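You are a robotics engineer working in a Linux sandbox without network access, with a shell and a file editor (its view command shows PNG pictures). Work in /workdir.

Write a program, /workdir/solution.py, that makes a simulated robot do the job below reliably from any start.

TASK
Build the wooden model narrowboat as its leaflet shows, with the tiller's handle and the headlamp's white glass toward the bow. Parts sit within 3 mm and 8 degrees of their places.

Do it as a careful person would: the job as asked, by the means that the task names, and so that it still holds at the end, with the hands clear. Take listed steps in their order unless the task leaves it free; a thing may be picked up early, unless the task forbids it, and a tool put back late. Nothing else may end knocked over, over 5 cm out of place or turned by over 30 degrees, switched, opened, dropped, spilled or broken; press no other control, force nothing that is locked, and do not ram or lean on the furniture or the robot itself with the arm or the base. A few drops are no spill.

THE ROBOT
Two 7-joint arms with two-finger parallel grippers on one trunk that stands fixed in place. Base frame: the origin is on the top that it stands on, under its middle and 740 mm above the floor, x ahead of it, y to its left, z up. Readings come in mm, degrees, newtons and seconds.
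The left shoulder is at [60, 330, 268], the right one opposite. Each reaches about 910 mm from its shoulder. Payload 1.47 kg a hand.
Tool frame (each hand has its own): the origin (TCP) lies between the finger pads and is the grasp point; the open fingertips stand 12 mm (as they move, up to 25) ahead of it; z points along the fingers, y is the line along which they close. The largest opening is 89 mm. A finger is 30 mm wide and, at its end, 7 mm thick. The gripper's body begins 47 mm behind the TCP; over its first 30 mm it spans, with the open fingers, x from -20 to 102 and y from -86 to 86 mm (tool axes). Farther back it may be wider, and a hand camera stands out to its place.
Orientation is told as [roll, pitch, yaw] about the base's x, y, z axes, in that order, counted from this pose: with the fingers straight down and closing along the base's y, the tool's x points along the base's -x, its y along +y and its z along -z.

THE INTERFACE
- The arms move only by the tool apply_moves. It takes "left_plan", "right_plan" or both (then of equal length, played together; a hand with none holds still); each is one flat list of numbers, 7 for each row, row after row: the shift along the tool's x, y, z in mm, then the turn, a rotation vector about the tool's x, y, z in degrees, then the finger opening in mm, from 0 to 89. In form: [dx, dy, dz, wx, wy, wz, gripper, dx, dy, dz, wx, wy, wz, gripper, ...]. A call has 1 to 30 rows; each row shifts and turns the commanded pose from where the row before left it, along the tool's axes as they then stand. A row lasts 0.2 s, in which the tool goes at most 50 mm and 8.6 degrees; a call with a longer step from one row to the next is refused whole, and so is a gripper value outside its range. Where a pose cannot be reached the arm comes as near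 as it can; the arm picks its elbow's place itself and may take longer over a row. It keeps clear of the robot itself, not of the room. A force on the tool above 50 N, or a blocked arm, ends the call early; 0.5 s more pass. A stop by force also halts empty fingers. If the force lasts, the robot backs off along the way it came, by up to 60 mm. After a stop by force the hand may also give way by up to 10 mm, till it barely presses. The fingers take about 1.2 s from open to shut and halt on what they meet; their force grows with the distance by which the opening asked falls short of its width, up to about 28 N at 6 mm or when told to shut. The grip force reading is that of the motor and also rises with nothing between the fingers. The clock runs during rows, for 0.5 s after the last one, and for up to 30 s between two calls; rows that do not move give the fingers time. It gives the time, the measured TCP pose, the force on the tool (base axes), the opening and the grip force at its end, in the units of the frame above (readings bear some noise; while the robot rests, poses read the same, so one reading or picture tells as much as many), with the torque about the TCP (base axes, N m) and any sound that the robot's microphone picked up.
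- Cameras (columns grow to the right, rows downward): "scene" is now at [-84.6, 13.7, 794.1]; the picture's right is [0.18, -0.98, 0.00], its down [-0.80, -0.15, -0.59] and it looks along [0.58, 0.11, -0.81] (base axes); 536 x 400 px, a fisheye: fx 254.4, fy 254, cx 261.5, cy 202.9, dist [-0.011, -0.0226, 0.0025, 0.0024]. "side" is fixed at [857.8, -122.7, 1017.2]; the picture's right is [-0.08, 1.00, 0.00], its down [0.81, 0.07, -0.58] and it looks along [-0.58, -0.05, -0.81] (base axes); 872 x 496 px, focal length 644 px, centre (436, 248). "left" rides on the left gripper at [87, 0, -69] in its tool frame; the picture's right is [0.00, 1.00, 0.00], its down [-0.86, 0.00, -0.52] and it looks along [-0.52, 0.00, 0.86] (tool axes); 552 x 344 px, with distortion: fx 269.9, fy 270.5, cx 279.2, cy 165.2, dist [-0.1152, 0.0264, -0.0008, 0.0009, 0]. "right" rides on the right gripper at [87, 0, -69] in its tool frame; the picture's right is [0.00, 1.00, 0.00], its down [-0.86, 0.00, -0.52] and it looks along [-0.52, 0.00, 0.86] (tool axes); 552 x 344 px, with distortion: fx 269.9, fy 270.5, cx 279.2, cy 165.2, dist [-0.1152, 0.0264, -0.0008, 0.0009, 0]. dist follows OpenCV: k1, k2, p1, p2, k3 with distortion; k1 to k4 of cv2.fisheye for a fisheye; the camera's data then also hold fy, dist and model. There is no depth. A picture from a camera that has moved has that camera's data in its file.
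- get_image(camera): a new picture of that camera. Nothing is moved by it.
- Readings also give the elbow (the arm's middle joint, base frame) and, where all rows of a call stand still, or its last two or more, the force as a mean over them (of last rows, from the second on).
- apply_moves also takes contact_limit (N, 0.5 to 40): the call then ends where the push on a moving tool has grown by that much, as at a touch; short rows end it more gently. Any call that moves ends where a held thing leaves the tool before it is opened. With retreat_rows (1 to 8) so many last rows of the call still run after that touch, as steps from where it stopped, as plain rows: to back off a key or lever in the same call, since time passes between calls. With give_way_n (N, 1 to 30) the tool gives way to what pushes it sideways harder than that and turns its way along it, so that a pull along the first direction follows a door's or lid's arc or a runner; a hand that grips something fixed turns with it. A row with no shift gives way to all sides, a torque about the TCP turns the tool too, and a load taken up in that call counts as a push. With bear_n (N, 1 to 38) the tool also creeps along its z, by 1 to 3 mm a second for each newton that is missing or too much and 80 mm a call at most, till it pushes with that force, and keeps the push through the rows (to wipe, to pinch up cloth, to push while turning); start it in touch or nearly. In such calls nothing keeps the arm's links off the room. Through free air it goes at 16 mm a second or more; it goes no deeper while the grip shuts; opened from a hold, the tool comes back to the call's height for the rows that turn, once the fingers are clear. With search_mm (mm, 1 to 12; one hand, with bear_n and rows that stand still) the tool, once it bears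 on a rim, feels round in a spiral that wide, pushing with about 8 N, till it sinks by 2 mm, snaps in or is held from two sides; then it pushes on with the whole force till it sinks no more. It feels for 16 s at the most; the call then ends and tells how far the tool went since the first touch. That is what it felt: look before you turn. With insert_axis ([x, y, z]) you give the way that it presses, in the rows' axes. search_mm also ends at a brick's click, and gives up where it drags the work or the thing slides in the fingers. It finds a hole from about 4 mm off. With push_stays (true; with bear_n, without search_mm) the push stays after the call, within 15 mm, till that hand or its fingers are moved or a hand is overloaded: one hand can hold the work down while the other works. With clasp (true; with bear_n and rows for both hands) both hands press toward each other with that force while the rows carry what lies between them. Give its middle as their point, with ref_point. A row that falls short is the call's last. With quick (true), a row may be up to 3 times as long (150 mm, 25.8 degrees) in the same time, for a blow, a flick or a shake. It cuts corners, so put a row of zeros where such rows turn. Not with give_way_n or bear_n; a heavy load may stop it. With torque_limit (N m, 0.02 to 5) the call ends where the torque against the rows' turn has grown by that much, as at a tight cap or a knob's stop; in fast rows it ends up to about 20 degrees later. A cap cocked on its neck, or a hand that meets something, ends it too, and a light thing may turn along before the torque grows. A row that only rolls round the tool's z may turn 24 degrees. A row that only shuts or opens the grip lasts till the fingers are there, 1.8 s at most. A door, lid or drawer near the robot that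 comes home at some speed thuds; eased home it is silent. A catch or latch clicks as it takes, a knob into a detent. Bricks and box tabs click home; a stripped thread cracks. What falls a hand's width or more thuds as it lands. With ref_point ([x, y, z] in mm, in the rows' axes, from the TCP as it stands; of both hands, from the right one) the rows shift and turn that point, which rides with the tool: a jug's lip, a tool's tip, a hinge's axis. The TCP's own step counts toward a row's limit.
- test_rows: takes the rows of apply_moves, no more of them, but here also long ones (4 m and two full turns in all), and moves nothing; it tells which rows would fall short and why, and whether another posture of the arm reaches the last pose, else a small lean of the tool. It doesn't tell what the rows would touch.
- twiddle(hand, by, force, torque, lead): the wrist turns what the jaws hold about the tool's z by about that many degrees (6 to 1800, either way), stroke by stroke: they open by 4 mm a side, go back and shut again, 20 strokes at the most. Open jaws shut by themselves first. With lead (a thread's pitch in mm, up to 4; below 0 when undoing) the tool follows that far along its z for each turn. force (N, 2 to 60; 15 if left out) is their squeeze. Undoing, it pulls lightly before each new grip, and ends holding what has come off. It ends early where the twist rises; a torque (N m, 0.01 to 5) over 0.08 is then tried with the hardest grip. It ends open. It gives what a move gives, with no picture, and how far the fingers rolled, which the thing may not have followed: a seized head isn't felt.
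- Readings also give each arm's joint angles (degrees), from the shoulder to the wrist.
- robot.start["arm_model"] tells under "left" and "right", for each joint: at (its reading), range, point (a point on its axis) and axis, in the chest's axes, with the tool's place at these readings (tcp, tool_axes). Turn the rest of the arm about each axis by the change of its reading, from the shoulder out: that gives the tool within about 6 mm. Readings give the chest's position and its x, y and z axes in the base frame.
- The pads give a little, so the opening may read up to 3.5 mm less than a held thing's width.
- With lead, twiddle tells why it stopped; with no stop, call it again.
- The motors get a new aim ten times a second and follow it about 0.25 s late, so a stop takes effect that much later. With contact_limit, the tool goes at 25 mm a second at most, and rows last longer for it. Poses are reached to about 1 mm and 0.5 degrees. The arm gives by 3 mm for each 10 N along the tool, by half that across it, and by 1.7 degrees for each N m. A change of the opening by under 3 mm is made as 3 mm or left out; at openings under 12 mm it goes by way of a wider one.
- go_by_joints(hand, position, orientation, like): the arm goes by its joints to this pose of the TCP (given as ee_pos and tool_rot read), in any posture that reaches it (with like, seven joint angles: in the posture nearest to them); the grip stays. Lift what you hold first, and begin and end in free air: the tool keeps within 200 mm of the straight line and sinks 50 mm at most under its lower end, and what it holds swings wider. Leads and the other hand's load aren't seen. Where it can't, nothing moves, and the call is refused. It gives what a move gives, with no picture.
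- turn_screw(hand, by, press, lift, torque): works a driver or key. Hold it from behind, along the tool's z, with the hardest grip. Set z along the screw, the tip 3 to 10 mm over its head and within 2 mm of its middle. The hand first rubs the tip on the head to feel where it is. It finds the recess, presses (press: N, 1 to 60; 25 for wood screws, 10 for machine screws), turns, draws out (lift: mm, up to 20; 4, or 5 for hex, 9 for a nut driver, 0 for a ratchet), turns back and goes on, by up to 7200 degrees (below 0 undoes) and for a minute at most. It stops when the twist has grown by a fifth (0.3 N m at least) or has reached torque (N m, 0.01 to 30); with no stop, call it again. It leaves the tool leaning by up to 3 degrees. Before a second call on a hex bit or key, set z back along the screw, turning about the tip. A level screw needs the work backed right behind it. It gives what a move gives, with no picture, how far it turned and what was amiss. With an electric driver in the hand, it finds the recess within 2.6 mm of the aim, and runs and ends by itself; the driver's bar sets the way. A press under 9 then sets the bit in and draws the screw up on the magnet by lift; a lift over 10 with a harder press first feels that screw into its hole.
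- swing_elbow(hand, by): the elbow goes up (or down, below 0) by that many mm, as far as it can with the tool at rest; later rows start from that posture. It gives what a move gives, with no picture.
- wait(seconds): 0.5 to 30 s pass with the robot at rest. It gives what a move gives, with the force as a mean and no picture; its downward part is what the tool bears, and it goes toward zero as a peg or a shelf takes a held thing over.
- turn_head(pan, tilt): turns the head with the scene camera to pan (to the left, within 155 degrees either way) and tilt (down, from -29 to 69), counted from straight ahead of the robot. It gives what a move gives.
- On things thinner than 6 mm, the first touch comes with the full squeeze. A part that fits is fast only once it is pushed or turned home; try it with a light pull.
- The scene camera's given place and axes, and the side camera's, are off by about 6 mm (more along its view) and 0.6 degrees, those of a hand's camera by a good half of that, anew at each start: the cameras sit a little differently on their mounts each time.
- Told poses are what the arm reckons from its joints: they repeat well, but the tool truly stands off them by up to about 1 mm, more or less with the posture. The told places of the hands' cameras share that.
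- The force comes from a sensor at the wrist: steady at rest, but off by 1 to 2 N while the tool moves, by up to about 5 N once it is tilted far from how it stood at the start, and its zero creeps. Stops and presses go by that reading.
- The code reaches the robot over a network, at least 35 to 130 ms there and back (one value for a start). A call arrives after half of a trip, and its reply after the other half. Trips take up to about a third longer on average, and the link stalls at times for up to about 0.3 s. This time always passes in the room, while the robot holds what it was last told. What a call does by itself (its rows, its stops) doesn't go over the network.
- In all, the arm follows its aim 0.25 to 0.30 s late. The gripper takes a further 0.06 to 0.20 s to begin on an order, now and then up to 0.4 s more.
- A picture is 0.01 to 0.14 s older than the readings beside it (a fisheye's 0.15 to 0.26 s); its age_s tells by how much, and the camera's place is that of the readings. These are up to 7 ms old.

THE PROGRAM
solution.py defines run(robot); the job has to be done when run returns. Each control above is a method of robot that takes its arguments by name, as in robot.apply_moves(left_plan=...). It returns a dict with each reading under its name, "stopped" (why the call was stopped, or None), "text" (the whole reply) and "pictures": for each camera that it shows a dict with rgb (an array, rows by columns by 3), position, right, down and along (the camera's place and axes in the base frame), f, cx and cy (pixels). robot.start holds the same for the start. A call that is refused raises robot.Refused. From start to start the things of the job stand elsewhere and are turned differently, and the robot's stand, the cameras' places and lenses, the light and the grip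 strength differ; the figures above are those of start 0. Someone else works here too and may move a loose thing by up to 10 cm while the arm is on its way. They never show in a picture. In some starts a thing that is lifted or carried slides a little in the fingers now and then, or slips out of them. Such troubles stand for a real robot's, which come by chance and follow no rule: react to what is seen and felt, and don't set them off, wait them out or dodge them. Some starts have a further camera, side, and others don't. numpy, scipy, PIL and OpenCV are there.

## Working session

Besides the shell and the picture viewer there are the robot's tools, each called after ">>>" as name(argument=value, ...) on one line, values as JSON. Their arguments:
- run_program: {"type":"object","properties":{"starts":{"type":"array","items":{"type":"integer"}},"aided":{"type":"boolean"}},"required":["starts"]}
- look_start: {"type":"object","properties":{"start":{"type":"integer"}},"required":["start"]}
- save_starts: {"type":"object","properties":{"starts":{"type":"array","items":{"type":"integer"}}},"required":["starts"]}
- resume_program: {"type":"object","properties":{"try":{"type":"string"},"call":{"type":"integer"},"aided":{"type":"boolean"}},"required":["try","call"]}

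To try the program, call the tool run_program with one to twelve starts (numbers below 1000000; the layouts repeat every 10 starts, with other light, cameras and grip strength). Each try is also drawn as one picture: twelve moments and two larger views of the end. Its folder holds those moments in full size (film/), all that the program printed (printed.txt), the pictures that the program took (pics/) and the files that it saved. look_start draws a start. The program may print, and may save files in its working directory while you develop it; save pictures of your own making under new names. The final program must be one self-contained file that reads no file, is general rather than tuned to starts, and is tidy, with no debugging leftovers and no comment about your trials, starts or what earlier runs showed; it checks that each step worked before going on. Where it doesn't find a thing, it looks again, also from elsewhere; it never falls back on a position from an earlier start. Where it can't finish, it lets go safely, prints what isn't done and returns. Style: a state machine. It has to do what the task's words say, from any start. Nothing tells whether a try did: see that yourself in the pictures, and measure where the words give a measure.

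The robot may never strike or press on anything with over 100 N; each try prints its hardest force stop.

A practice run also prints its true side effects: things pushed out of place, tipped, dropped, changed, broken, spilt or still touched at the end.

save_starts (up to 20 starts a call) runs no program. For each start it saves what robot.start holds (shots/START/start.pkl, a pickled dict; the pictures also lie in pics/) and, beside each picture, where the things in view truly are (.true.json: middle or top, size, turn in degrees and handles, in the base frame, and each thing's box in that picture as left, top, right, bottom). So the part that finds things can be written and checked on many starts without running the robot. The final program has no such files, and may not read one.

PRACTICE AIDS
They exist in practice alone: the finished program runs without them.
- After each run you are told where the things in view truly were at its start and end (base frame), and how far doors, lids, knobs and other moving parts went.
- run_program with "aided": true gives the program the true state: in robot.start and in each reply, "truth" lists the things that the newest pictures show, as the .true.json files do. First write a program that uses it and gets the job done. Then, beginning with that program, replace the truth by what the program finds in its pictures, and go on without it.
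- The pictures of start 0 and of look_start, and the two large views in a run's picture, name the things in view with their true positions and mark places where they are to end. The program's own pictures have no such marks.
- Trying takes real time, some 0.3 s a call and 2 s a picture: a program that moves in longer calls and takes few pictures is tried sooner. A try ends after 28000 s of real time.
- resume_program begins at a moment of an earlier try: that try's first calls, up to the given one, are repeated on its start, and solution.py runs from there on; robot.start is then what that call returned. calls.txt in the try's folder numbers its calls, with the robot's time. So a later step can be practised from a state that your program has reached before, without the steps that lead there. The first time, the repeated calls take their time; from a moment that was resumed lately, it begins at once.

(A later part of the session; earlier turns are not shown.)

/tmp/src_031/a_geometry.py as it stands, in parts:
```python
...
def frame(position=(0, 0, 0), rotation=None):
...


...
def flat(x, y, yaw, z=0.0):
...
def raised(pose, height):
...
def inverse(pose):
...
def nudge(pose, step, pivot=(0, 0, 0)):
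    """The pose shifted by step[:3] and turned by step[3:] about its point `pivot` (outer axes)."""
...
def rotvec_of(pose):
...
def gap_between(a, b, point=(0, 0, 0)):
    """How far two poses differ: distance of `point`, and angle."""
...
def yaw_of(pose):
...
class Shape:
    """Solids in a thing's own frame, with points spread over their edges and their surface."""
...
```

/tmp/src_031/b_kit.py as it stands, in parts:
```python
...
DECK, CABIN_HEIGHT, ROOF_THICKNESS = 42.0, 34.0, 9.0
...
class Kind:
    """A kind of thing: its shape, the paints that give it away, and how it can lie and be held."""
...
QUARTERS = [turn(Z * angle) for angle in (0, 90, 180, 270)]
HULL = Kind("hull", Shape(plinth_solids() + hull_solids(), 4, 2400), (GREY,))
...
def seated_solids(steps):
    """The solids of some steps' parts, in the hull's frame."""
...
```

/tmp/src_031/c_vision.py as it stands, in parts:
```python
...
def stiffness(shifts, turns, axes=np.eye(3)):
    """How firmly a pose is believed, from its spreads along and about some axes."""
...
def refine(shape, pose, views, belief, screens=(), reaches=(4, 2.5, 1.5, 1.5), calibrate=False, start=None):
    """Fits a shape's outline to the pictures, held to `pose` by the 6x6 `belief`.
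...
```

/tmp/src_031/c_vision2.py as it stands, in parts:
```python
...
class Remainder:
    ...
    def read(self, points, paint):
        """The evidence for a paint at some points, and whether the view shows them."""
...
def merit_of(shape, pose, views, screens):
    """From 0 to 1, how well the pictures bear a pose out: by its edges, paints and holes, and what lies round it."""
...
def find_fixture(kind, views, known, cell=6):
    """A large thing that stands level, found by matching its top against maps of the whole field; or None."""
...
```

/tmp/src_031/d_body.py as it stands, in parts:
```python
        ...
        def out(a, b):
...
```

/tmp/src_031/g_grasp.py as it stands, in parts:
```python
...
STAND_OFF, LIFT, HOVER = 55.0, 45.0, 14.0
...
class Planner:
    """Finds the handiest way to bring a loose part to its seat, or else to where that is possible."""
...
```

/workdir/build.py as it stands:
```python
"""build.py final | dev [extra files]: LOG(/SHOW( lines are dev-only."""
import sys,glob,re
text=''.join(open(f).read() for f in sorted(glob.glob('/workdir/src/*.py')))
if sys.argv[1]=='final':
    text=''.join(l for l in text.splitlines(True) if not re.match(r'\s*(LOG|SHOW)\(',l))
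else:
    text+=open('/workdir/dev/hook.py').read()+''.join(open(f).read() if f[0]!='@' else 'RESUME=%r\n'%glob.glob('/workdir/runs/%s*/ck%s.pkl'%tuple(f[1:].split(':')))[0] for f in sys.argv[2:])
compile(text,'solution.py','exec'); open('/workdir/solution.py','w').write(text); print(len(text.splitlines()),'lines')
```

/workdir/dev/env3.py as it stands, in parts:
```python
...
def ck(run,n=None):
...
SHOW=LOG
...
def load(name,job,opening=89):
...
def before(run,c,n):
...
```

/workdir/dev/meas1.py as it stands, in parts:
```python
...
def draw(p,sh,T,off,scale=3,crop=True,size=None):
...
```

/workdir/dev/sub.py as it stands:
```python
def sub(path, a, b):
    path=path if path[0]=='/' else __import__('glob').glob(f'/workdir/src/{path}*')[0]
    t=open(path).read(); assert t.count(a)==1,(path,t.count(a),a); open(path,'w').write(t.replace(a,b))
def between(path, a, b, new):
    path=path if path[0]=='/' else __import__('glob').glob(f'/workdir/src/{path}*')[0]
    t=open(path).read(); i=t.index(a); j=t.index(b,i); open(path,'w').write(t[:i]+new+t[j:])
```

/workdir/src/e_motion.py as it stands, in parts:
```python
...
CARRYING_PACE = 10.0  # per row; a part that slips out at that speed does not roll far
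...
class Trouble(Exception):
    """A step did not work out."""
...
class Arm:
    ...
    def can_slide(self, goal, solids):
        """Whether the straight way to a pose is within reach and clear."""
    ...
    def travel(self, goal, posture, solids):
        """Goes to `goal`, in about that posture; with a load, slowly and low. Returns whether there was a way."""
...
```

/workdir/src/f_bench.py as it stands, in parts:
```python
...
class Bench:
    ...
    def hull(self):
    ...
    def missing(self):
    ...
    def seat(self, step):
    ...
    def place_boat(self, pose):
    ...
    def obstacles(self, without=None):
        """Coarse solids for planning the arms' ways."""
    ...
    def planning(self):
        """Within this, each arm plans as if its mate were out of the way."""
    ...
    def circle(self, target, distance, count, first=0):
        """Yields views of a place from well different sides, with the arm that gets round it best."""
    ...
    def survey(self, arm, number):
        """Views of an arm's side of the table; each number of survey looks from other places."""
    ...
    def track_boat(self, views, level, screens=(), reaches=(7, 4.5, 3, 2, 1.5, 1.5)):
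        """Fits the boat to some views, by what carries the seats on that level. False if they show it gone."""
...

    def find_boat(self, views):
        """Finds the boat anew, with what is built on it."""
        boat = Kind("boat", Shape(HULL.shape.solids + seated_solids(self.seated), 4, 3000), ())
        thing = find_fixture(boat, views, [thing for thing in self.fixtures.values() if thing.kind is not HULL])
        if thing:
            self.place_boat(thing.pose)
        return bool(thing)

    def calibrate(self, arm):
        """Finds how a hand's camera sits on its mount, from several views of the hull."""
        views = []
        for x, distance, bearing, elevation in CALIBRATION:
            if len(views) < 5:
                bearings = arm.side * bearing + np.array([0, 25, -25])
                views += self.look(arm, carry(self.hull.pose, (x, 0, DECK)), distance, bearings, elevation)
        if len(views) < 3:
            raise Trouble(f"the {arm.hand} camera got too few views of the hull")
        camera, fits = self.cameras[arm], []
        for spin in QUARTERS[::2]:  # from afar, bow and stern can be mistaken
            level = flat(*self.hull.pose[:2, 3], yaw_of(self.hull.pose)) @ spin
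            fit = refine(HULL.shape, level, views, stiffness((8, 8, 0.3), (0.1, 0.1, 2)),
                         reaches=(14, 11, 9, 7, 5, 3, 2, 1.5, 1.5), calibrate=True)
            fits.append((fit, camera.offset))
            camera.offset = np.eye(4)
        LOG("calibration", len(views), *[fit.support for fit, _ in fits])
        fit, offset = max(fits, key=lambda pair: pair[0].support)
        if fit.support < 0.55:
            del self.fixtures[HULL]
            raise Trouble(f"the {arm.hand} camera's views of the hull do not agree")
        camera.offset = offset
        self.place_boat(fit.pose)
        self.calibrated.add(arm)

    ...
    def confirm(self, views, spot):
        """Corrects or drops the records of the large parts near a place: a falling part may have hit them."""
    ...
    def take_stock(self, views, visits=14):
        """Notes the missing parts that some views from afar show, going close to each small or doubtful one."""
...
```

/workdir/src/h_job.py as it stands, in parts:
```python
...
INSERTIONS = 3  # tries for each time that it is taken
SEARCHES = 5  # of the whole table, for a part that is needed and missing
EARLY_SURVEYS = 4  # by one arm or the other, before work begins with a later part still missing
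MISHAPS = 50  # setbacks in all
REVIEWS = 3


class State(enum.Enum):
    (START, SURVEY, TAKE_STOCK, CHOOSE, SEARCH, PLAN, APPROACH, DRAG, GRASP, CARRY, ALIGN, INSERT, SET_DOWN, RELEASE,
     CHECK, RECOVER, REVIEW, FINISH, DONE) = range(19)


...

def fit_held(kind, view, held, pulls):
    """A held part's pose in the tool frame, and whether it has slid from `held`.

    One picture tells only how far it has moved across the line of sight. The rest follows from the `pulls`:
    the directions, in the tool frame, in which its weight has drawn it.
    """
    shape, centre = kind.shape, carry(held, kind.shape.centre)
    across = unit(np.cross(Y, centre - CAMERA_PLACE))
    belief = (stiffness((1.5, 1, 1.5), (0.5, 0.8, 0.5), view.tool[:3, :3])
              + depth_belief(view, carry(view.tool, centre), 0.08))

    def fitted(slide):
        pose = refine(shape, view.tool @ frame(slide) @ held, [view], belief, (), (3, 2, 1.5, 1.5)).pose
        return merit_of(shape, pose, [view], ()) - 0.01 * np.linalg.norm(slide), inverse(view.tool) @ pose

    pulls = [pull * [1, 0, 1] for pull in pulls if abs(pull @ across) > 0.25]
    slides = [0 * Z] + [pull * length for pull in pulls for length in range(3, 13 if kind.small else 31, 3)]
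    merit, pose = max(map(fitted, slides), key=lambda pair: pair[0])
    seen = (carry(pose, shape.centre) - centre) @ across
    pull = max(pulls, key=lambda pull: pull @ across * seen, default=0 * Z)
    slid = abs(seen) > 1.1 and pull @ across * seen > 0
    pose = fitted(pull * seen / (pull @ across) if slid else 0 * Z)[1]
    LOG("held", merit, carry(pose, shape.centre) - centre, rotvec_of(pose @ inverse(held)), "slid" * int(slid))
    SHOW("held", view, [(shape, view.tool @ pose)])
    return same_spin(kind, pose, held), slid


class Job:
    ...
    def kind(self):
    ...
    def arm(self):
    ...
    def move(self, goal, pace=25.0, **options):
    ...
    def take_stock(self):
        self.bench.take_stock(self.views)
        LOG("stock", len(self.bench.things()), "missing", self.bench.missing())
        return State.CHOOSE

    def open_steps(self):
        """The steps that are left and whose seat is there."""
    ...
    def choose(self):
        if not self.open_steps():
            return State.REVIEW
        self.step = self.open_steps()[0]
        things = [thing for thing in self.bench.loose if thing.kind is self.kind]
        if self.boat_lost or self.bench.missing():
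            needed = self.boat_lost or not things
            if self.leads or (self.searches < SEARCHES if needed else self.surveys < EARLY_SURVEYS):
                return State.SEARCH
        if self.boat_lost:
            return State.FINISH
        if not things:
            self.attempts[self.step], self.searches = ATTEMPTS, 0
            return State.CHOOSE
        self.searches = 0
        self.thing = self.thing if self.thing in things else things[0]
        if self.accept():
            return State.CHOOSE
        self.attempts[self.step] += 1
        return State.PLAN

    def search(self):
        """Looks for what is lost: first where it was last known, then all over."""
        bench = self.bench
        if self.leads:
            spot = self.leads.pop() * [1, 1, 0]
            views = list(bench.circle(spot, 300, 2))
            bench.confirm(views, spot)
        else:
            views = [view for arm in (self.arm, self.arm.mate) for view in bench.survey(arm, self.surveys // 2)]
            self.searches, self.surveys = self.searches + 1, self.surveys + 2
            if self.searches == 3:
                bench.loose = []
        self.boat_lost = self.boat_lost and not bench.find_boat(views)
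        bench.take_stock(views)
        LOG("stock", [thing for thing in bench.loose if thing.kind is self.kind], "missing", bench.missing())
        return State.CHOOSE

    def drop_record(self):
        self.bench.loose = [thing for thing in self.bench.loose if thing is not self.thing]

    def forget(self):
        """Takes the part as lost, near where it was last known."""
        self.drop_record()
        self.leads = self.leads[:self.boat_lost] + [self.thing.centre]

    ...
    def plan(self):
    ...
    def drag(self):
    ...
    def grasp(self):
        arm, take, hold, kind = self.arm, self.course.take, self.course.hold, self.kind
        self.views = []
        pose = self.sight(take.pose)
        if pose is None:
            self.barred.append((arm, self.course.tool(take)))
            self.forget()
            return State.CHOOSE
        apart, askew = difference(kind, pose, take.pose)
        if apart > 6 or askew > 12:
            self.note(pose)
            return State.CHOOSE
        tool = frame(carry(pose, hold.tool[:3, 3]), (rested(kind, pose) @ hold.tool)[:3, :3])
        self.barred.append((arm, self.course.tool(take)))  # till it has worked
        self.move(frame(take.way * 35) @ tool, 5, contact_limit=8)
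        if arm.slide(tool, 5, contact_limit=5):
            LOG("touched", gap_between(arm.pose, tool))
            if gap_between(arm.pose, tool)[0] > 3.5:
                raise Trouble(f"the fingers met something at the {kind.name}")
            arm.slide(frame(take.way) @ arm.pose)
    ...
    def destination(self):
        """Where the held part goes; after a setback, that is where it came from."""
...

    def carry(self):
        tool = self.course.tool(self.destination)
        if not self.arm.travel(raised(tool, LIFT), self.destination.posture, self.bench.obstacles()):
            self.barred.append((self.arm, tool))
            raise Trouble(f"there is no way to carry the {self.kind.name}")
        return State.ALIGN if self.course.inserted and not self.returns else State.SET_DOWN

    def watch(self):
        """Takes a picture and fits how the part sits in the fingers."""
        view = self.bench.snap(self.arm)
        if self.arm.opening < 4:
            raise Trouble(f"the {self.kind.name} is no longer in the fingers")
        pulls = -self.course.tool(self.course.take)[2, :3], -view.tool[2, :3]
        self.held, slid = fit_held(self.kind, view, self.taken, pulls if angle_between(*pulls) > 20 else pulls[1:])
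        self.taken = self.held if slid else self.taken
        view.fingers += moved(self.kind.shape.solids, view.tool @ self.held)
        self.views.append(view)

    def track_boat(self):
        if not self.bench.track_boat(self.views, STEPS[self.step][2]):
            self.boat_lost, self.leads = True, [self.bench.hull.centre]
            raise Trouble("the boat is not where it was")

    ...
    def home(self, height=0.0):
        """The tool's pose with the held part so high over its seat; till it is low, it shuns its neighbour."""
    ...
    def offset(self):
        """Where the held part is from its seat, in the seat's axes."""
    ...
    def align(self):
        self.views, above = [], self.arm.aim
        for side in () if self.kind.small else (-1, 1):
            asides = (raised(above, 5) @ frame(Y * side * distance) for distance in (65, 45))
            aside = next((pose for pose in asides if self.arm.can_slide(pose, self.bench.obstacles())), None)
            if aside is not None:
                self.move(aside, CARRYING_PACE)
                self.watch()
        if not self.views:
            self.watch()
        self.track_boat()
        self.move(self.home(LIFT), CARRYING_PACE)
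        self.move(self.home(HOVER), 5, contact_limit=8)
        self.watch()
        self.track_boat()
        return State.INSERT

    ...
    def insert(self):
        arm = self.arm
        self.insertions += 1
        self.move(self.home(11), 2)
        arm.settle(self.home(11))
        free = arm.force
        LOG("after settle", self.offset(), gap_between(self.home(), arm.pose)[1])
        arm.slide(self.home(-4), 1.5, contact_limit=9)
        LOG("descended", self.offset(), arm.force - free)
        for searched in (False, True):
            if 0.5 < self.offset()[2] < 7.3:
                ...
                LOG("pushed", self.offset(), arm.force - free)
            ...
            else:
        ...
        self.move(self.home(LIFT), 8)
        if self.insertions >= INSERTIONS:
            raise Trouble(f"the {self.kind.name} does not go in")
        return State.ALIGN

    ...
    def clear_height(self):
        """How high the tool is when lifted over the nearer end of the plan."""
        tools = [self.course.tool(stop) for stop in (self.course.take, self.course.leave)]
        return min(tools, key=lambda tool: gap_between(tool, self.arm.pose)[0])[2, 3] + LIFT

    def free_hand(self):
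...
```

View /workdir/v/a.png

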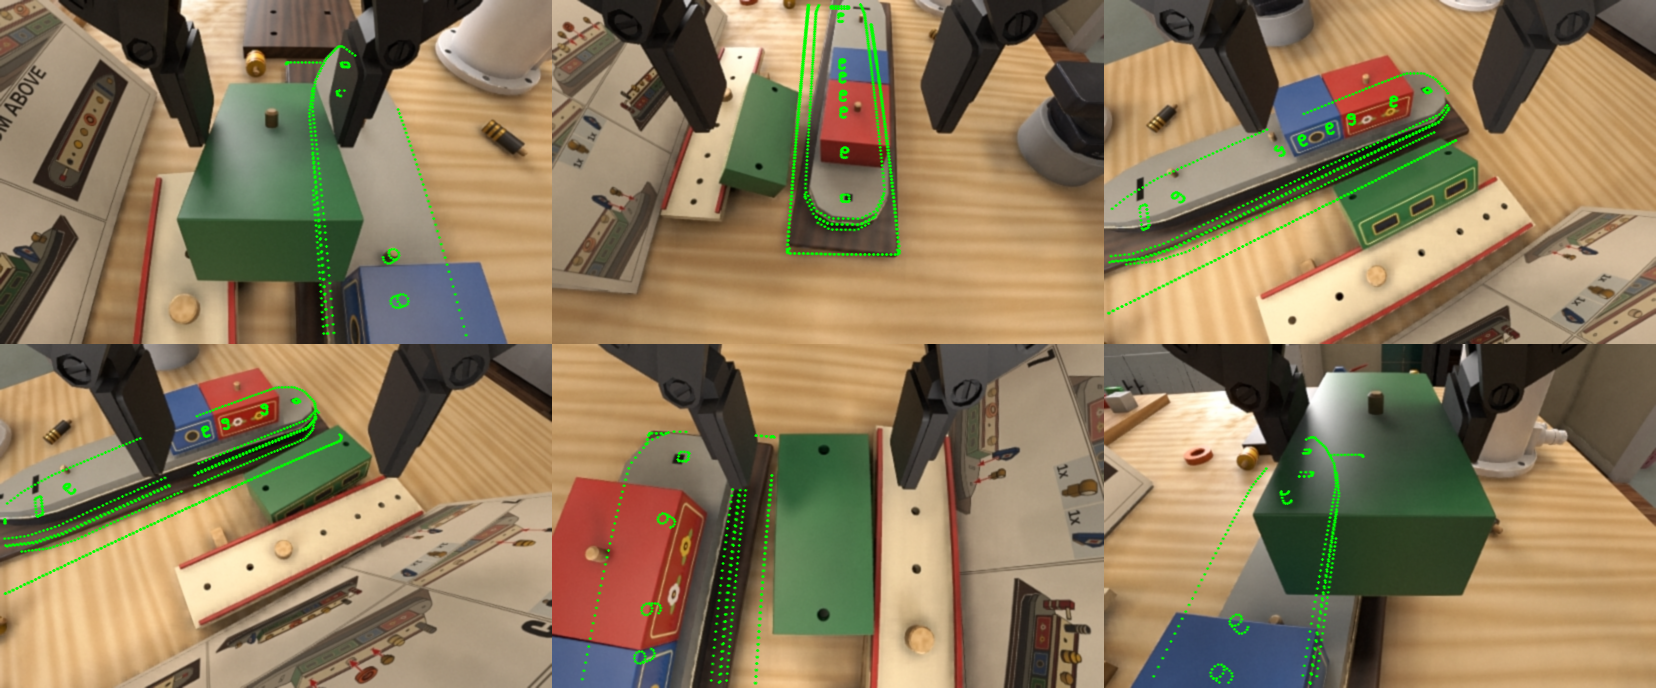

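```bash
cd /workdir && cat > /tmp/e.py <<'EOF'
exec(open('/workdir/dev/sub.py').read())
sub('h_job','''for length in range(3, 13 if kind.small else 31, 3)]''','''for length in (3, 6, 9, 12)]''')
sub('h_job','''    merit, pose = max(map(fitted, slides), key=lambda pair: pair[0])
''','''    merit, pose = max(map(fitted, slides), key=lambda pair: pair[0])
    if merit < 0.45 and not kind.small:
        better, dangling = fit_dangling(shape, view, held)
        LOG("dangling", merit, better, carry(dangling, shape.centre) - centre, rotvec_of(dangling @ inverse(held)))
        SHOW("dangling", view, [(shape, view.tool @ dangling)])
        if better > max(merit + 0.15, 0.45):
            return dangling, True
''')
sub('h_job','''def fit_held(kind, view, held, pulls):''','''def fit_dangling(shape, view, held):
    """The merit and the pose, in the tool frame, of a large part that has all but slipped out of the fingers."""
    down, belief = -view.tool[2, :3] * [1, 0, 1], stiffness((8, 1, 8), (0.5, 10, 0.5), view.tool[:3, :3])
    guesses = (nudge(held, np.r_[down * length, Y * tilt], shape.centre)
               for length in range(9, 46, 9) for tilt in range(-30, 31, 15))
    poses = (refine(shape, view.tool @ guess, [view], belief, (), (16, 11, 7, 4, 2.5, 1.5)).pose for guess in guesses)
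    return max(((merit_of(shape, pose, [view], ()), inverse(view.tool) @ pose) for pose in poses),
               key=lambda pair: pair[0])


def fit_held(kind, view, held, pulls):''')
sub('h_job','''    (START, SURVEY, TAKE_STOCK, CHOOSE, SEARCH, PLAN, APPROACH, DRAG, GRASP, CARRY, ALIGN, INSERT, SET_DOWN, RELEASE,
     CHECK, RECOVER, REVIEW, FINISH, DONE) = range(19)''','''    (START, SURVEY, TAKE_STOCK, CHOOSE, SEARCH, RELOCATE, PLAN, APPROACH, DRAG, GRASP, CARRY, ALIGN, INSERT, SET_DOWN,
     RELEASE, CHECK, RECOVER, REVIEW, FINISH, DONE) = range(20)''')
between('h_job','''        self.step = self.open_steps()[0]
''','''        if not things:''','''        if self.boat_lost:
            return State.RELOCATE
        self.step = self.open_steps()[0]
        things = [thing for thing in self.bench.loose if thing.kind is self.kind]
        if self.bench.missing():
            if self.leads or (self.surveys < EARLY_SURVEYS if things else self.searches < SEARCHES):
                return State.SEARCH
''')
between('h_job','''    def search(self):''','''    def drop_record(self):''','''    def overview(self):
        """Views of the whole table, by both arms."""
        self.surveys += 2
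        return [view for arm in (self.arm, self.arm.mate) for view in self.bench.survey(arm, self.surveys // 2 - 1)]

    def search(self):
        """Looks for a part that is lost: first where it was last known, then all over."""
        bench = self.bench
        if self.leads:
            spot = self.leads.pop() * [1, 1, 0]
            views = list(bench.circle(spot, 300, 2))
            bench.confirm(views, spot)
        else:
            views = self.overview()
            self.searches += 1
            if self.searches == 3:
                bench.loose = []
        if views and not bench.track_boat(views, DECK) and not self.find_boat():
            return State.FINISH
        bench.take_stock(views)
        LOG("stock", [thing for thing in bench.loose if thing.kind is self.kind], "missing", bench.missing())
        return State.CHOOSE

    def find_boat(self):
        """Looks for the boat once it has shifted: round its old place and all over, by turns."""
        bench = self.bench
        for attempt in range(SEARCHES):
            views = self.overview() if attempt % 2 else list(bench.circle(bench.hull.centre, 320, 3, 5 * attempt))
            if views and bench.find_boat(views):
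                self.boat_lost = False
                return True
        return False

    def relocate(self):
        return State.CHOOSE if self.find_boat() else State.FINISH

''')
sub('h_job','''        self.leads = self.leads[:self.boat_lost] + [self.thing.centre]''','''        self.leads = [self.thing.centre]''')
sub('h_job','''            self.boat_lost, self.leads = True, [self.bench.hull.centre]''','''            self.boat_lost = True''')
between('h_job','''    def carry(self):''','''        return State.ALIGN if self.course.inserted''','''    def over(self, stop):
        """The tool's pose with the held part, however it hangs, well above one end of the plan."""
        tool = self.course.tool(stop)
        sag = carry(stop.pose, self.kind.shape.corners)[:, 2].min() - carry(tool, self.arm.load)[:, 2].min()
        return raised(tool, LIFT + max(sag, 0) + (0 if self.kind.small else SAG_ROOM))

    def carry(self):
        if not self.arm.travel(self.over(self.destination), self.destination.posture, self.bench.obstacles()):
            self.barred.append((self.arm, self.course.tool(self.destination)))
            raise Trouble(f"there is no way to carry the {self.kind.name}")
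''')
sub('h_job','''REVIEWS = 3
''','''REVIEWS = 3
SAG_ROOM = 22.0  # left under a large part, which can slide a long way in the fingers
''')
sub('h_job','''        self.taken = self.held if slid else self.taken
''','''        self.taken = self.held if slid else self.taken
        self.arm.load = carry(self.held, self.kind.shape.edge[::4])
''')
between('h_job','''        self.views, above = [], self.arm.aim
''','''        self.track_boat()
        self.move(self.home(LIFT), CARRYING_PACE)''','''        self.views = []
        self.watch()
        above = raised(self.arm.aim, max(0, LIFT + 5 - self.offset()[2]))
        for side in () if self.kind.small else (-1, 1):  # a large part hides its seat from the camera
            asides = (above @ frame(Y * side * distance) for distance in (65, 45))
            aside = next((pose for pose in asides if self.arm.can_slide(pose, self.bench.obstacles())), None)
            if aside is not None:
                self.move(aside, CARRYING_PACE)
                self.watch()
''')
sub('h_job','''        tools = [self.course.tool(stop) for stop in (self.course.take, self.course.leave)]
        return min(tools, key=lambda tool: gap_between(tool, self.arm.pose)[0])[2, 3] + LIFT
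''','''        tools = map(self.over, (self.course.take, self.course.leave))
        return min(tools, key=lambda tool: gap_between(tool, self.arm.pose)[0])[2, 3]
''')
between('f_bench','''    def find_boat(self, views):''','''    def calibrate(self, arm):''','''    def find_boat(self, views):
        """Finds the boat anew, with what is built on it. Returns whether much of its outline bears that out."""
        boat = Kind("boat", Shape(HULL.shape.solids + seated_solids(self.seated), 4, 3000), ())
        thing = find_fixture(boat, views, [thing for thing in self.fixtures.values() if thing.kind is not HULL])
        if thing is None:
            return False
        fits = [refine(boat.shape, pose, views, stiffness((8, 8, 0.3), (0.1, 0.1, 2)), (), (11, 7, 4.5, 3, 2, 1.5))
                for pose in flat(*thing.pose[:2, 3], yaw_of(thing.pose)) @ QUARTERS[::2]]
        fit = max(fits, key=lambda fit: fit.support)
        LOG("find boat", thing.merit, [(fit.support, fit.points) for fit in fits], fit.pose)
        SHOW("findboat", views[-1], [(boat.shape, fit.pose)])
        if fit.support < 0.55 or fit.points < 400:
            return False
        self.place_boat(fit.pose)
        return True

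''')
EOF
python /tmp/e.py && cat > /tmp/t.py <<'EOF'
exec(open('/workdir/dev/env3.py').read())
def LOG(*a): print('  ',*[np.round(x,2) if isinstance(x,(float,np.ndarray)) and np.shape(x)!=(4,4) else (x[:3,3].round(1),round(yaw_of(x),1)) if isinstance(x,np.ndarray) else x for x in a])
R='033_start222'; job=ck(R,265); B=job.bench; old=B.hull.pose
for c in (268,271):
    v=load(before(R,c,1)[0],job,56); t=time.time(); fit_held(job.kind,v,job.taken,[-v.tool[2,:3]]); print(time.time()-t)
for c,n in ((286,2),(311,2),(297,3),(432,2),(469,2),(532,2),(660,2),(719,2)):
    B.place_boat(old); V=[load(q,job) for q in before(R,c,n)]; t=time.time(); print(c,B.track_boat(V,DECK),B.find_boat(V),round(time.time()-t))
EOF
python /tmp/t.py
```

```text
   dangling 0.08 0.83 [ 4.25  0.55 31.06] [-0.15 17.88 -0.05]
1.2147037982940674
   dangling 0.08 0.79 [ 4.85  0.5  31.27] [-0.03 19.93  0.04]
1.0812480449676514
   boat 0.34 1470 (array([259.8, -89.6,  -0.6]), np.float64(-90.7))
   find boat 0.6 [(np.float64(0.7525597269624573), 1758), (np.float64(0.4749124854142357), 1714)] (array([244.9, -89. ,   0.2]), np.float64(-96.1))
286 False True 2
   boat 0.36 1501 (array([261.5, -89.7,  -0.3]), np.float64(-90.0))
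   find boat 0.59 [(np.float64(0.6784660766961652), 1356), (np.float64(0.41329479768786126), 1384)] (array([244.8, -89.1,   0.3]), np.float64(-96.1))
311 False True 2
   boat 0.35 1626 (array([260.6, -90. ,   0.8]), np.float64(-90.3))
   find boat 0.51 [(np.float64(0.7248743718592965), 1592), (np.float64(0.428842504743833), 1581)] (array([244.3, -88.9,   0.2]), np.float64(-96.1))
297 False True 3
   boat 0.45 199 (array([264.5, -89. ,  -1.4]), np.float64(-91.8))
   find boat 0.68 [(np.float64(0.5878378378378378), 148), (np.float64(0.6226415094339622), 159)] (array([  66.1, -224.3,    0.2]), np.float64(174.0))
432 True False 1
   boat 0.23 1447 (array([263.3, -87.5,  -0.1]), np.float64(-89.4))
   find boat 0.58 [(np.float64(0.7257438551099612), 1546), (np.float64(0.37311475409836065), 1525)] (array([189.3, -75.5,   0.2]), np.float64(-83.1))
469 False True 2
   boat 0.26 724 (array([261.9, -86.6,  -0.6]), np.float64(-91.2))
532 False False 1
   boat 0.36 979 (array([262.1, -87.5,   0.9]), np.float64(-90.2))
   find boat 0.5 [(np.float64(0.7339003645200486), 823), (np.float64(0.4418604651162791), 817)] (array([190.2, -75.8,   0.1]), np.float64(-82.8))
660 False True 1
   boat 0.23 1187 (array([263.8, -86.7,   0.3]), np.float64(-89.9))
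   find boat 0.7 [(np.float64(0.8247978436657682), 1855), (np.float64(0.4747742963356346), 1883)] (array([188.1, -75.9,  -0.1]), np.float64(-83.0))
719 False True 2
```

```bash
cd /workdir && cat > /tmp/e.py <<'EOF'
exec(open('/workdir/dev/sub.py').read())
between('h_job','''            views = list(bench.circle(spot, 300, 2))
''','''    def drop_record(self):''','''            self.views = list(bench.circle(spot, 300, 2))
            bench.confirm(self.views, spot)
        else:
            self.views = self.overview()
            self.searches += 1
            if self.searches == 3:
                bench.loose = []
        if not self.views:
            return State.CHOOSE
        return State.TAKE_STOCK if bench.track_boat(self.views, DECK) else State.RELOCATE

    def relocate(self):
        """Looks for the boat once it has shifted: round its old place and all over, by turns."""
        bench = self.bench
        for attempt in range(SEARCHES):
            views = self.overview() if attempt % 2 else list(bench.circle(bench.hull.centre, 320, 3, 5 * attempt))
            if views and bench.find_boat(views):
                self.boat_in_doubt, self.views = False, self.views + views
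                return State.TAKE_STOCK
        return State.FINISH

''')
sub('h_job','''        if self.boat_lost:
            return State.RELOCATE''','''        if self.boat_in_doubt:
            self.views = []
            return State.RELOCATE''')
sub('h_job','''        self.boat_lost = False
        self.views, self.barred''','''        self.boat_in_doubt = False
        self.views, self.barred''')
sub('h_job','''            self.boat_lost = True''','''            self.boat_in_doubt = True''')
sub('h_job','''        if self.insertions >= INSERTIONS:
''','''        if self.insertions >= INSERTIONS:
            self.boat_in_doubt = True
''')
sub('h_job','''        LOG("stock", len(self.bench.things()), "missing", self.bench.missing())''','''        LOG("stock", len(self.bench.things()), [thing for thing in self.bench.loose if self.step and thing.kind is self.kind], "missing", self.bench.missing())''')
EOF
python /tmp/e.py && grep -n boat_lost src/*.py; cat > dev/s5.py <<'EOF'
def STOP(job,state): job.__dict__.setdefault('boat_in_doubt',False); return time.time()-_T0>4500 or len(job.bench.seated)>=4
EOF
python build.py dev dev/s5.py @033_start222:265; grep -c REFUSED runs/033_start222/log.txt
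```

```text
2796 lines
0
```

>>> resume_program(try="033_start222", call=265, aided=true)

```text
start 222: the program ran to its end; ended at 605 s after 55 calls; force stops 0; side effects: none; picture: runs/034_start222/film.png
truly, at the start (base frame, mm): model hull middle [264.0, -89.0, 26.0], turned -91.0 degrees; red cabin middle [445.0, 209.0, 21.0], turned -177.0 degrees; blue cabin middle [117.0, -11.0, 17.0], turned -24.0 degrees; green cabin middle [212.0, 222.0, 21.0], turned -92.0 degrees; cabin roof middle [376.0, -31.0, 21.0], turned -86.0 degrees; model chimney middle [104.0, -197.0, 7.0], turned -145.0 degrees; model water can middle [345.0, -296.0, 10.0], turned -167.0 degrees; mushroom vent middle [159.0, -467.0, 12.0], turned -51.0 degrees; mushroom vent middle [174.0, -398.0, 12.0], turned 112.0 degrees; model life ring middle [420.0, -318.0, 5.0], turned -89.0 degrees; model tiller middle [265.0, -587.0, 6.0], turned 173.0 degrees; bow board middle [255.0, -503.0, 32.0], turned -90.0 degrees; model headlamp middle [123.0, -568.0, 18.0], turned 8.0 degrees; model boat leaflet middle [543.0, -50.0, 133.0], turned -91.0 degrees; roof rest middle [376.0, -31.0, 6.0], turned -86.0 degrees; large orange fuse middle [674.0, -315.0, 23.0], turned -90.0 degrees
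truly, at the end (base frame, mm): model hull middle [264.0, -89.0, 26.0], turned -91.0 degrees; red cabin middle [265.0, 16.0, 63.0], turned 89.0 degrees; blue cabin middle [265.0, -45.0, 59.0], turned -91.0 degrees; green cabin middle [264.0, -130.0, 63.0], turned -91.0 degrees; cabin roof middle [264.0, -69.0, 85.0], turned -91.0 degrees; model chimney middle [104.0, -197.0, 7.0], turned -145.0 degrees; model water can middle [345.0, -296.0, 10.0], turned -167.0 degrees; mushroom vent middle [159.0, -467.0, 12.0], turned -51.0 degrees; mushroom vent middle [174.0, -398.0, 12.0], turned 112.0 degrees; model life ring middle [420.0, -318.0, 5.0], turned -89.0 degrees; model tiller middle [265.0, -587.0, 6.0], turned 173.0 degrees; bow board middle [255.0, -503.0, 32.0], turned -90.0 degrees; model headlamp middle [123.0, -568.0, 18.0], turned 8.0 degrees; roof rest middle [376.0, -31.0, 6.0], turned -86.0 degrees; model boat leaflet middle [543.0, -50.0, 133.0], turned -91.0 degrees; peg board middle [290.0, -425.0, 8.0], turned -90.0 degrees
```

```bash
cd /workdir && grep -v -E "shown|stopped apply" runs/034_start222/log.txt | cut -c1-130 | head -40
```

```text
  162 c265 == ALIGN green cabin t=525
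  164 c267   true-held [-0.19 4.56 -30.97] tool [4.23 -0.32 31.02] tilt 19 0.91 yaw -91.00 89.10
  166 c267 dangling 0.09 0.79 [4.19 0.47 31.01] [-0.18 17.82 0.13]
  169 c270   true-held [-0.56 0.93 -1.17] tool [0.92 -0.57 1.18] tilt 21 18.12 yaw -91.00 89.06
  169 c270 held 0.88 [0.17 -0.29 2.01] [0.45 2.02 -0.76] slid
  172 c273   true-held [-0.67 1.06 0.94] tool [1.05 -0.68 -0.93] tilt 21 20.15 yaw -91.00 89.66
  173 c273 held 0.57 [-0.03 0.00 -0.10] [-0.21 0.76 0.10] 
  173 c273 boat 0.81 433 <264.34 -88.32 0.40 | 0.06 0.02 -90.61>
  177 c277   true-held [-0.73 1.95 0.33] tool [1.69 -0.76 -0.99] tilt 1 0.30 yaw -91.00 89.42
  179 c277 dangling 0.36 0.46 [0.80 0.33 -1.37] [-0.33 1.43 0.61]
  179 c277 held 0.36 [-0.13 0.05 -0.16] [-0.43 0.95 0.24] 
  179 c277 boat 0.81 465 <264.29 -88.61 0.38 | -0.02 0.20 -90.63>
  179 c277 == INSERT green cabin t=543
  181 c279 after settle [0.31 0.52 11.15] 0.23
  182 c280 descended [0.52 0.63 6.71] [0.10 0.70 2.10]
  183 c281 pushed [0.82 0.74 6.22] [-0.30 1.30 2.00]
  186 c282   text right joints allow a turn about the tool's z of: [210.0, -150.0] / the right tool went since the first touch: [-
  186 c282 searched [1.05 -0.18 -2.01] [0.10 1.80 2.40]
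  186 c283 == RELEASE green cabin t=554
  187 c285 == CHECK green cabin t=557
  189 c287 boat 1.00 75 <264.56 -88.44 -0.10 | 0.20 -0.20 -90.67>
  189 c287 examine green cabin 1 0.97 (0.72 0.96)
  189 c287 check [0.43 -0.12 -0.49] (0.67 0.40)
  189 c287 == CHOOSE green cabin t=558
  189 c287 == CHOOSE green cabin t=558
  189 c287 == PLAN roof t=558
  189 c287 plan roof@[375.90 -31.20 20.60]t0m0.71 right 20.56 seat 58 0.00 0.25
  189 c287 == APPROACH roof t=558
  191 c290 == GRASP roof t=563
  192 c292 sight 0.84 0.62 [376.51 -30.42 20.64] (0.94 0.24)
  194 c296 sight 0.75 [376.44 -30.15 20.85] (0.35 0.20)
  195 c297 shut 58.00 58 [0.00 -0.20 0.20]
  196 c298 == CARRY roof t=573
  200 c301 == ALIGN roof t=578
  201 c303   true-held [-0.53 0.07 -0.52] tool [0.06 -0.53 0.52] tilt 0 0.42 yaw -91.00 -90.60
  201 c303 held 0.81 [0.10 0.44 0.06] [-0.05 0.01 0.14] 
  203 c306   true-held [-0.87 -0.33 -0.16] tool [-0.34 -0.87 0.16] tilt 0 0.44 yaw -91.00 -90.74
  204 c306 held 0.75 [0.11 0.45 0.05] [-0.03 0.05 0.16] 
  207 c309   true-held [-0.78 -0.04 -0.57] tool [-0.05 -0.78 0.57] tilt 0 0.48 yaw -91.00 -90.76
  208 c309 held 0.77 [0.12 0.46 0.07] [-0.15 -0.02 0.10] 
```

```bash
cd /workdir && python build.py dev dev/s5.py @033_start222:279 && cat > dev/s2.py <<'EOF'
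# practice only: lets the held part go while it is lifted or carried, to try the recovery
_R=np.random.default_rng(int(time.time()*1000)%100000); _DROPS=collections.Counter(); _MODE={}
SHARE=0.6
def STOP(job,state): return time.time()-_T0>6000
def BEFORE(robot,n,k):
    j=_J[0]
    if j is None or j.held is None or n!='apply_moves' or _DROPS[j.step]: return None
    st=_J[1].name; key=id(j.course),j.step,j.attempts[j.step]
    if key not in _MODE: _MODE[key]=_R.choice(['lift','first','later','align'],p=[.2,.3,.37,.13]) if _R.random()<SHARE else 'none'
    m=_MODE[key]; arm=j.arm; h=arm.hand; w=min(89,arm.opening+16); rows=np.reshape(k.get(h+'_plan',[]),(-1,7)).copy()
    if len(rows)<3 or rows[0,6]!=0 or 'contact_limit' in k: return None
    if not ((m,st) in (('lift','GRASP'),('align','ALIGN'),('first','CARRY')) or ((m,st)==('later','CARRY') and _R.random()<0.3)): return None
    cut=_R.integers(len(rows)//2 if m=='lift' else 0,len(rows)); rows=rows[:cut+3]; rows[cut:,6]=w; robot.apply_moves(**{h+'_plan':rows.ravel().tolist()})
    _DROPS[j.step]+=1; robot.apply_moves(**{h+'_plan':[0,0,0,0,0,0,w]}); r=dict(robot.apply_moves(**{h+'_plan':[0,0,0,0,0,0,0.]})); _N[0]+=2; P=np.array(r[h+'_ee_pos'])
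    LOG('  DROP',j.kind,m,P,'hull',carry(inverse(j.bench.hull.pose),P),r[h+'_opening']); r['stopped']='the held thing left the tool (practice)'
    return r
EOF
```

```text
2796 lines
```

>>> resume_program(try="033_start222", call=279, aided=true)

```text
start 222: the program ran to its end; ended at 1280 s after 379 calls; force stops 0; side effects: none; picture: runs/035_start222/film.png
truly, at the start (base frame, mm): model hull middle [264.0, -89.0, 26.0], turned -91.0 degrees; red cabin middle [445.0, 209.0, 21.0], turned -177.0 degrees; blue cabin middle [117.0, -11.0, 17.0], turned -24.0 degrees; green cabin middle [212.0, 222.0, 21.0], turned -92.0 degrees; cabin roof middle [376.0, -31.0, 21.0], turned -86.0 degrees; model chimney middle [104.0, -197.0, 7.0], turned -145.0 degrees; model water can middle [345.0, -296.0, 10.0], turned -167.0 degrees; mushroom vent middle [159.0, -467.0, 12.0], turned -51.0 degrees; mushroom vent middle [174.0, -398.0, 12.0], turned 112.0 degrees; model life ring middle [420.0, -318.0, 5.0], turned -89.0 degrees; model tiller middle [265.0, -587.0, 6.0], turned 173.0 degrees; bow board middle [255.0, -503.0, 32.0], turned -90.0 degrees; model headlamp middle [123.0, -568.0, 18.0], turned 8.0 degrees; model boat leaflet middle [543.0, -50.0, 133.0], turned -91.0 degrees; roof rest middle [376.0, -31.0, 6.0], turned -86.0 degrees; large orange fuse middle [674.0, -315.0, 23.0], turned -90.0 degrees
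truly, at the end (base frame, mm): model hull middle [245.0, -89.0, 26.0], turned -96.0 degrees; red cabin middle [256.0, 15.0, 63.0], turned 84.0 degrees; blue cabin middle [249.0, -45.0, 59.0], turned -95.0 degrees; green cabin middle [336.0, 2.0, 21.0], turned -92.0 degrees; cabin roof middle [403.0, -29.0, 21.0], turned -92.0 degrees; model chimney middle [104.0, -197.0, 7.0], turned -145.0 degrees; model water can middle [345.0, -296.0, 10.0], turned -167.0 degrees; mushroom vent middle [159.0, -467.0, 12.0], turned -51.0 degrees; mushroom vent middle [174.0, -398.0, 12.0], turned 112.0 degrees; model life ring middle [420.0, -318.0, 5.0], turned -89.0 degrees; model tiller middle [262.0, 72.0, 63.0], turned -96.0 degrees; bow board middle [232.0, -213.0, 58.0], turned 84.0 degrees; model headlamp middle [123.0, -568.0, 18.0], turned 8.0 degrees; peg board middle [290.0, -425.0, 8.0], turned -90.0 degrees; model boat leaflet middle [543.0, -50.0, 133.0], turned -91.0 degrees; black relay middle [620.0, -370.0, 26.0], turned 0.0 degrees
Setback in GRASP: the right hand was stopped as it rose: stopped in row 4 (right hand): the held thing left the tool; the commanded pose is now the measured one
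```

```bash
cd /workdir && X="find boat|== RELOC|boat 0.[0-4]|examine" W=130 dev/lg3.sh 035_start222
```

```text
c283 true-lost green [350 4.0 25] hull [-93 84 24] tilt 151 yaw -93
c286 examine ro2 0.0 (3.2 6.1)
c286 boat 0.3 1477 <259 -89 -0.5 | 0.0 0.0 -90>
c286 == RELOCATE green t=560
c296 find boat 0.6 ((0.7 2724) (0.5 2661)) <244 -88 -0.0 | 0.0 -0.0 -96>
c308 inspect [346 4.9 22] green 3 green cabin@[350 4.3 25]t151m0.9
c308 plan green cabin@[350 4.3 25]t151m0.9 right 1365 detour 64 0.0 13
c319 TROUBLE right hand was stopped as it rose: stopped in row 4 (right hand): left tool
c326 true-lost green [338 3.0 21] hull [-101 82 20] tilt 164 yaw -91
c329 examine ro2 0.8 (0.6 0.5)
c341 inspect [334 4.2 21] green 3 green cabin@[338 3.5 20]t164m0.9
c341 plan green cabin@[338 3.5 20]t164m0.9 right 0.3 detour DRAG 0.0 0.0
c355 examine ro2 0.7 (0.2 0.2)
c368 inspect [334 4.4 21] green 3 green cabin@[338 3.5 20]t164m0.9
c368 plan green cabin@[338 3.5 20]t164m0.9 right 0.5 detour DRAG 0.0 0.0
c382 examine ro2 0.8 (0.8 0.8)
c394 inspect [334 3.6 21] green 3 green cabin@[338 3.5 20]t165m0.9
c394 plan green cabin@[338 3.5 20]t165m0.9 right 0.6 detour DRAG 0.0 0.0
c408 examine ro2 0.9 (0.1 0.5)
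c420 inspect [333 1.8 20] green 3 green cabin@[338 3.7 20]t164m0.9
c420 plan green cabin@[338 3.7 20]t164m0.9 right 1.3 detour DRAG 0.0 0.0
c431 true-lost green [337 3.0 21] hull [-100 82 21] tilt 164 yaw -91
c434 examine ro2 0.7 (0.7 0.2)
c443 inspect [341 2.2 28] green 3 green cabin@[337 3.0 20]t164m0.9
c443 plan green cabin@[337 3.0 20]t164m0.9 right 1.8 detour DRAG 0.0 0.0
c454 true-lost green [336 2.0 21] hull [-100 81 20] tilt 164 yaw -92
c457 examine ro2 0.9 (0.6 0.1)
c469 inspect [331 0.9 20] green 3 green cabin@[336 2.6 20]t164m0.9
c469 plan green cabin@[336 2.6 20]t164m0.9 right 2.1 detour DRAG 0.0 0.0
c483 examine ro2 0.8 (0.3 0.9)
c495 inspect [332 2.6 21] green 3 green cabin@[336 2.6 20]t164m0.9
c495 plan green cabin@[336 2.6 20]t164m0.9 right 2.2 detour DRAG 0.0 0.0
c509 examine ro2 0.8 (0.9 1.1)
c522 inspect [332 3.2 20] green 3 green cabin@[336 2.5 20]t164m0.9
c522 plan green cabin@[336 2.5 20]t164m0.9 right 2.1 detour DRAG 0.0 0.0
c533 true-lost tiller [265 -587 6.0] hull [493 71 4.4] tilt 90 yaw 173
c536 examine ro2 0.6 (0.8 0.4)
c545 inspect [340 2.5 28] green 3 green cabin@[336 2.5 20]t164m0.8
c545 plan tiller@[264 -586 6.8]t90m0.8 right 116 seat 12 15 74
c579 held 0.4 [0.7 0.6 3.0] [-0.4 -0.8 0.1] slid
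c587 searched [1.4 -1.1 2.6] [-0.1 0.0 1.4]
c594 examine tiller 1 0.6 (2.1 3.2)
c594 check [0.2 0.0 0.9] (21 175)
c594 plan tiller@[265 92 63]t1m0.0 right 17 seat 12 0.0 0.1
c621 searched [1.5 0.0 1.2] [0.2 -0.1 0.5]
c626 examine tiller 1 0.5 (1.2 1.5)
c626 check [0.3 0.4 0.3] (0.8 1.5)
c626 plan bow board@[254 -502 31]t0m0.7 right 67 seat 8 0.0 0.2
c658 examine bow board 1 0.8 (0.5 0.3)
c658 check [-0.1 0.1 0.2] (0.3 0.4)
```

```bash
cd /workdir && grep -v -E "shown" runs/035_start222/log.txt | awk '{c=substr($2,2)+0} (c>=341&&c<=350)||(c>=368&&c<=377)' | cut -c1-170; cat > /tmp/t.py <<'EOF'
exec(open('/workdir/dev/env3.py').read())
R='035_start222'; job=ck(R,341); B=job.bench
th=[t for t in B.loose if t.kind.name.startswith('green')][0]
P=Planner(B,th,B.seat(2),[])
with B.planning(): p=P.drag()
print(p.tool(p.take).round(2),(p.leave.pose-p.take.pose)[:3,3], th.pose.round(2))
import os
ns=sorted(glob.glob('/workdir/runs/035*/pics/*_right.png'),key=lambda n:int(os.path.basename(n).split('_')[0])); print(len(ns),ns[0])
k=[i for i,n in enumerate(ns)]
V=[load(n[:-4],job) for n in ns[11:15]]
ims=[draw(v,[(th.kind.shape,th.pose)],1,False) for v in V]
cv2.imwrite('/workdir/v/a.png',np.vstack([np.hstack(ims[:2]),np.hstack(ims[2:])]))
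EOF
python /tmp/t.py
```

```text
   85 c341 inspect [334.52 4.22 21.15] green cabin 3 green cabin@[338.30 3.50 20.60]t164m0.93
   85 c341 stock 15 (green cabin@[338.30 3.50 20.60]t164m0.93) missing ()
   85 c341 == CHOOSE green cabin t=664
   85 c341 == PLAN green cabin t=664
   88 c341 plan green cabin@[338.30 3.50 20.60]t164m0.93 right 0.33 detour DRAG 0.00 0.00
   88 c341 == APPROACH green cabin t=664
   91 c343 == DRAG green cabin t=674
   93 c345   stopped apply_moves stopped in row 9 (right hand): the force on the tool changed by as much as was asked; the commanded pose now lies on the row's line, as f
   95 c348 == CHOOSE green cabin t=685
   95 c348 == SEARCH green cabin t=685
  117 c368 inspect [334.19 4.42 21.10] green cabin 3 green cabin@[338.40 3.50 20.90]t164m0.93
  117 c368 stock 15 (green cabin@[338.40 3.50 20.90]t164m0.93) missing ()
  117 c368 == CHOOSE green cabin t=719
  117 c368 == PLAN green cabin t=719
  120 c368 plan green cabin@[338.40 3.50 20.90]t164m0.93 right 0.58 detour DRAG 0.00 0.00
  120 c368 == APPROACH green cabin t=719
  124 c370 == DRAG green cabin t=729
  126 c372   stopped apply_moves stopped in row 10 (right hand): the force on the tool changed by as much as was asked; the commanded pose now lies on the row's line, as 
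  129 c375 == CHOOSE green cabin t=740
  129 c375 == SEARCH green cabin t=740
[[  0.87  -0.5   -0.   344.05]
 [ -0.5   -0.87  -0.     5.17]
 [  0.    -0.    -1.    68.67]
 [  0.     0.     0.     1.  ]] [ -6.95 -39.39   0.  ] [[ -0.02  -0.96   0.27 332.56]
 [ -1.     0.02  -0.     3.58]
 [ -0.    -0.27  -0.96  40.77]
 [  0.     0.     0.     1.  ]]
71 /workdir/runs/035_start222/pics/327_right.png
```

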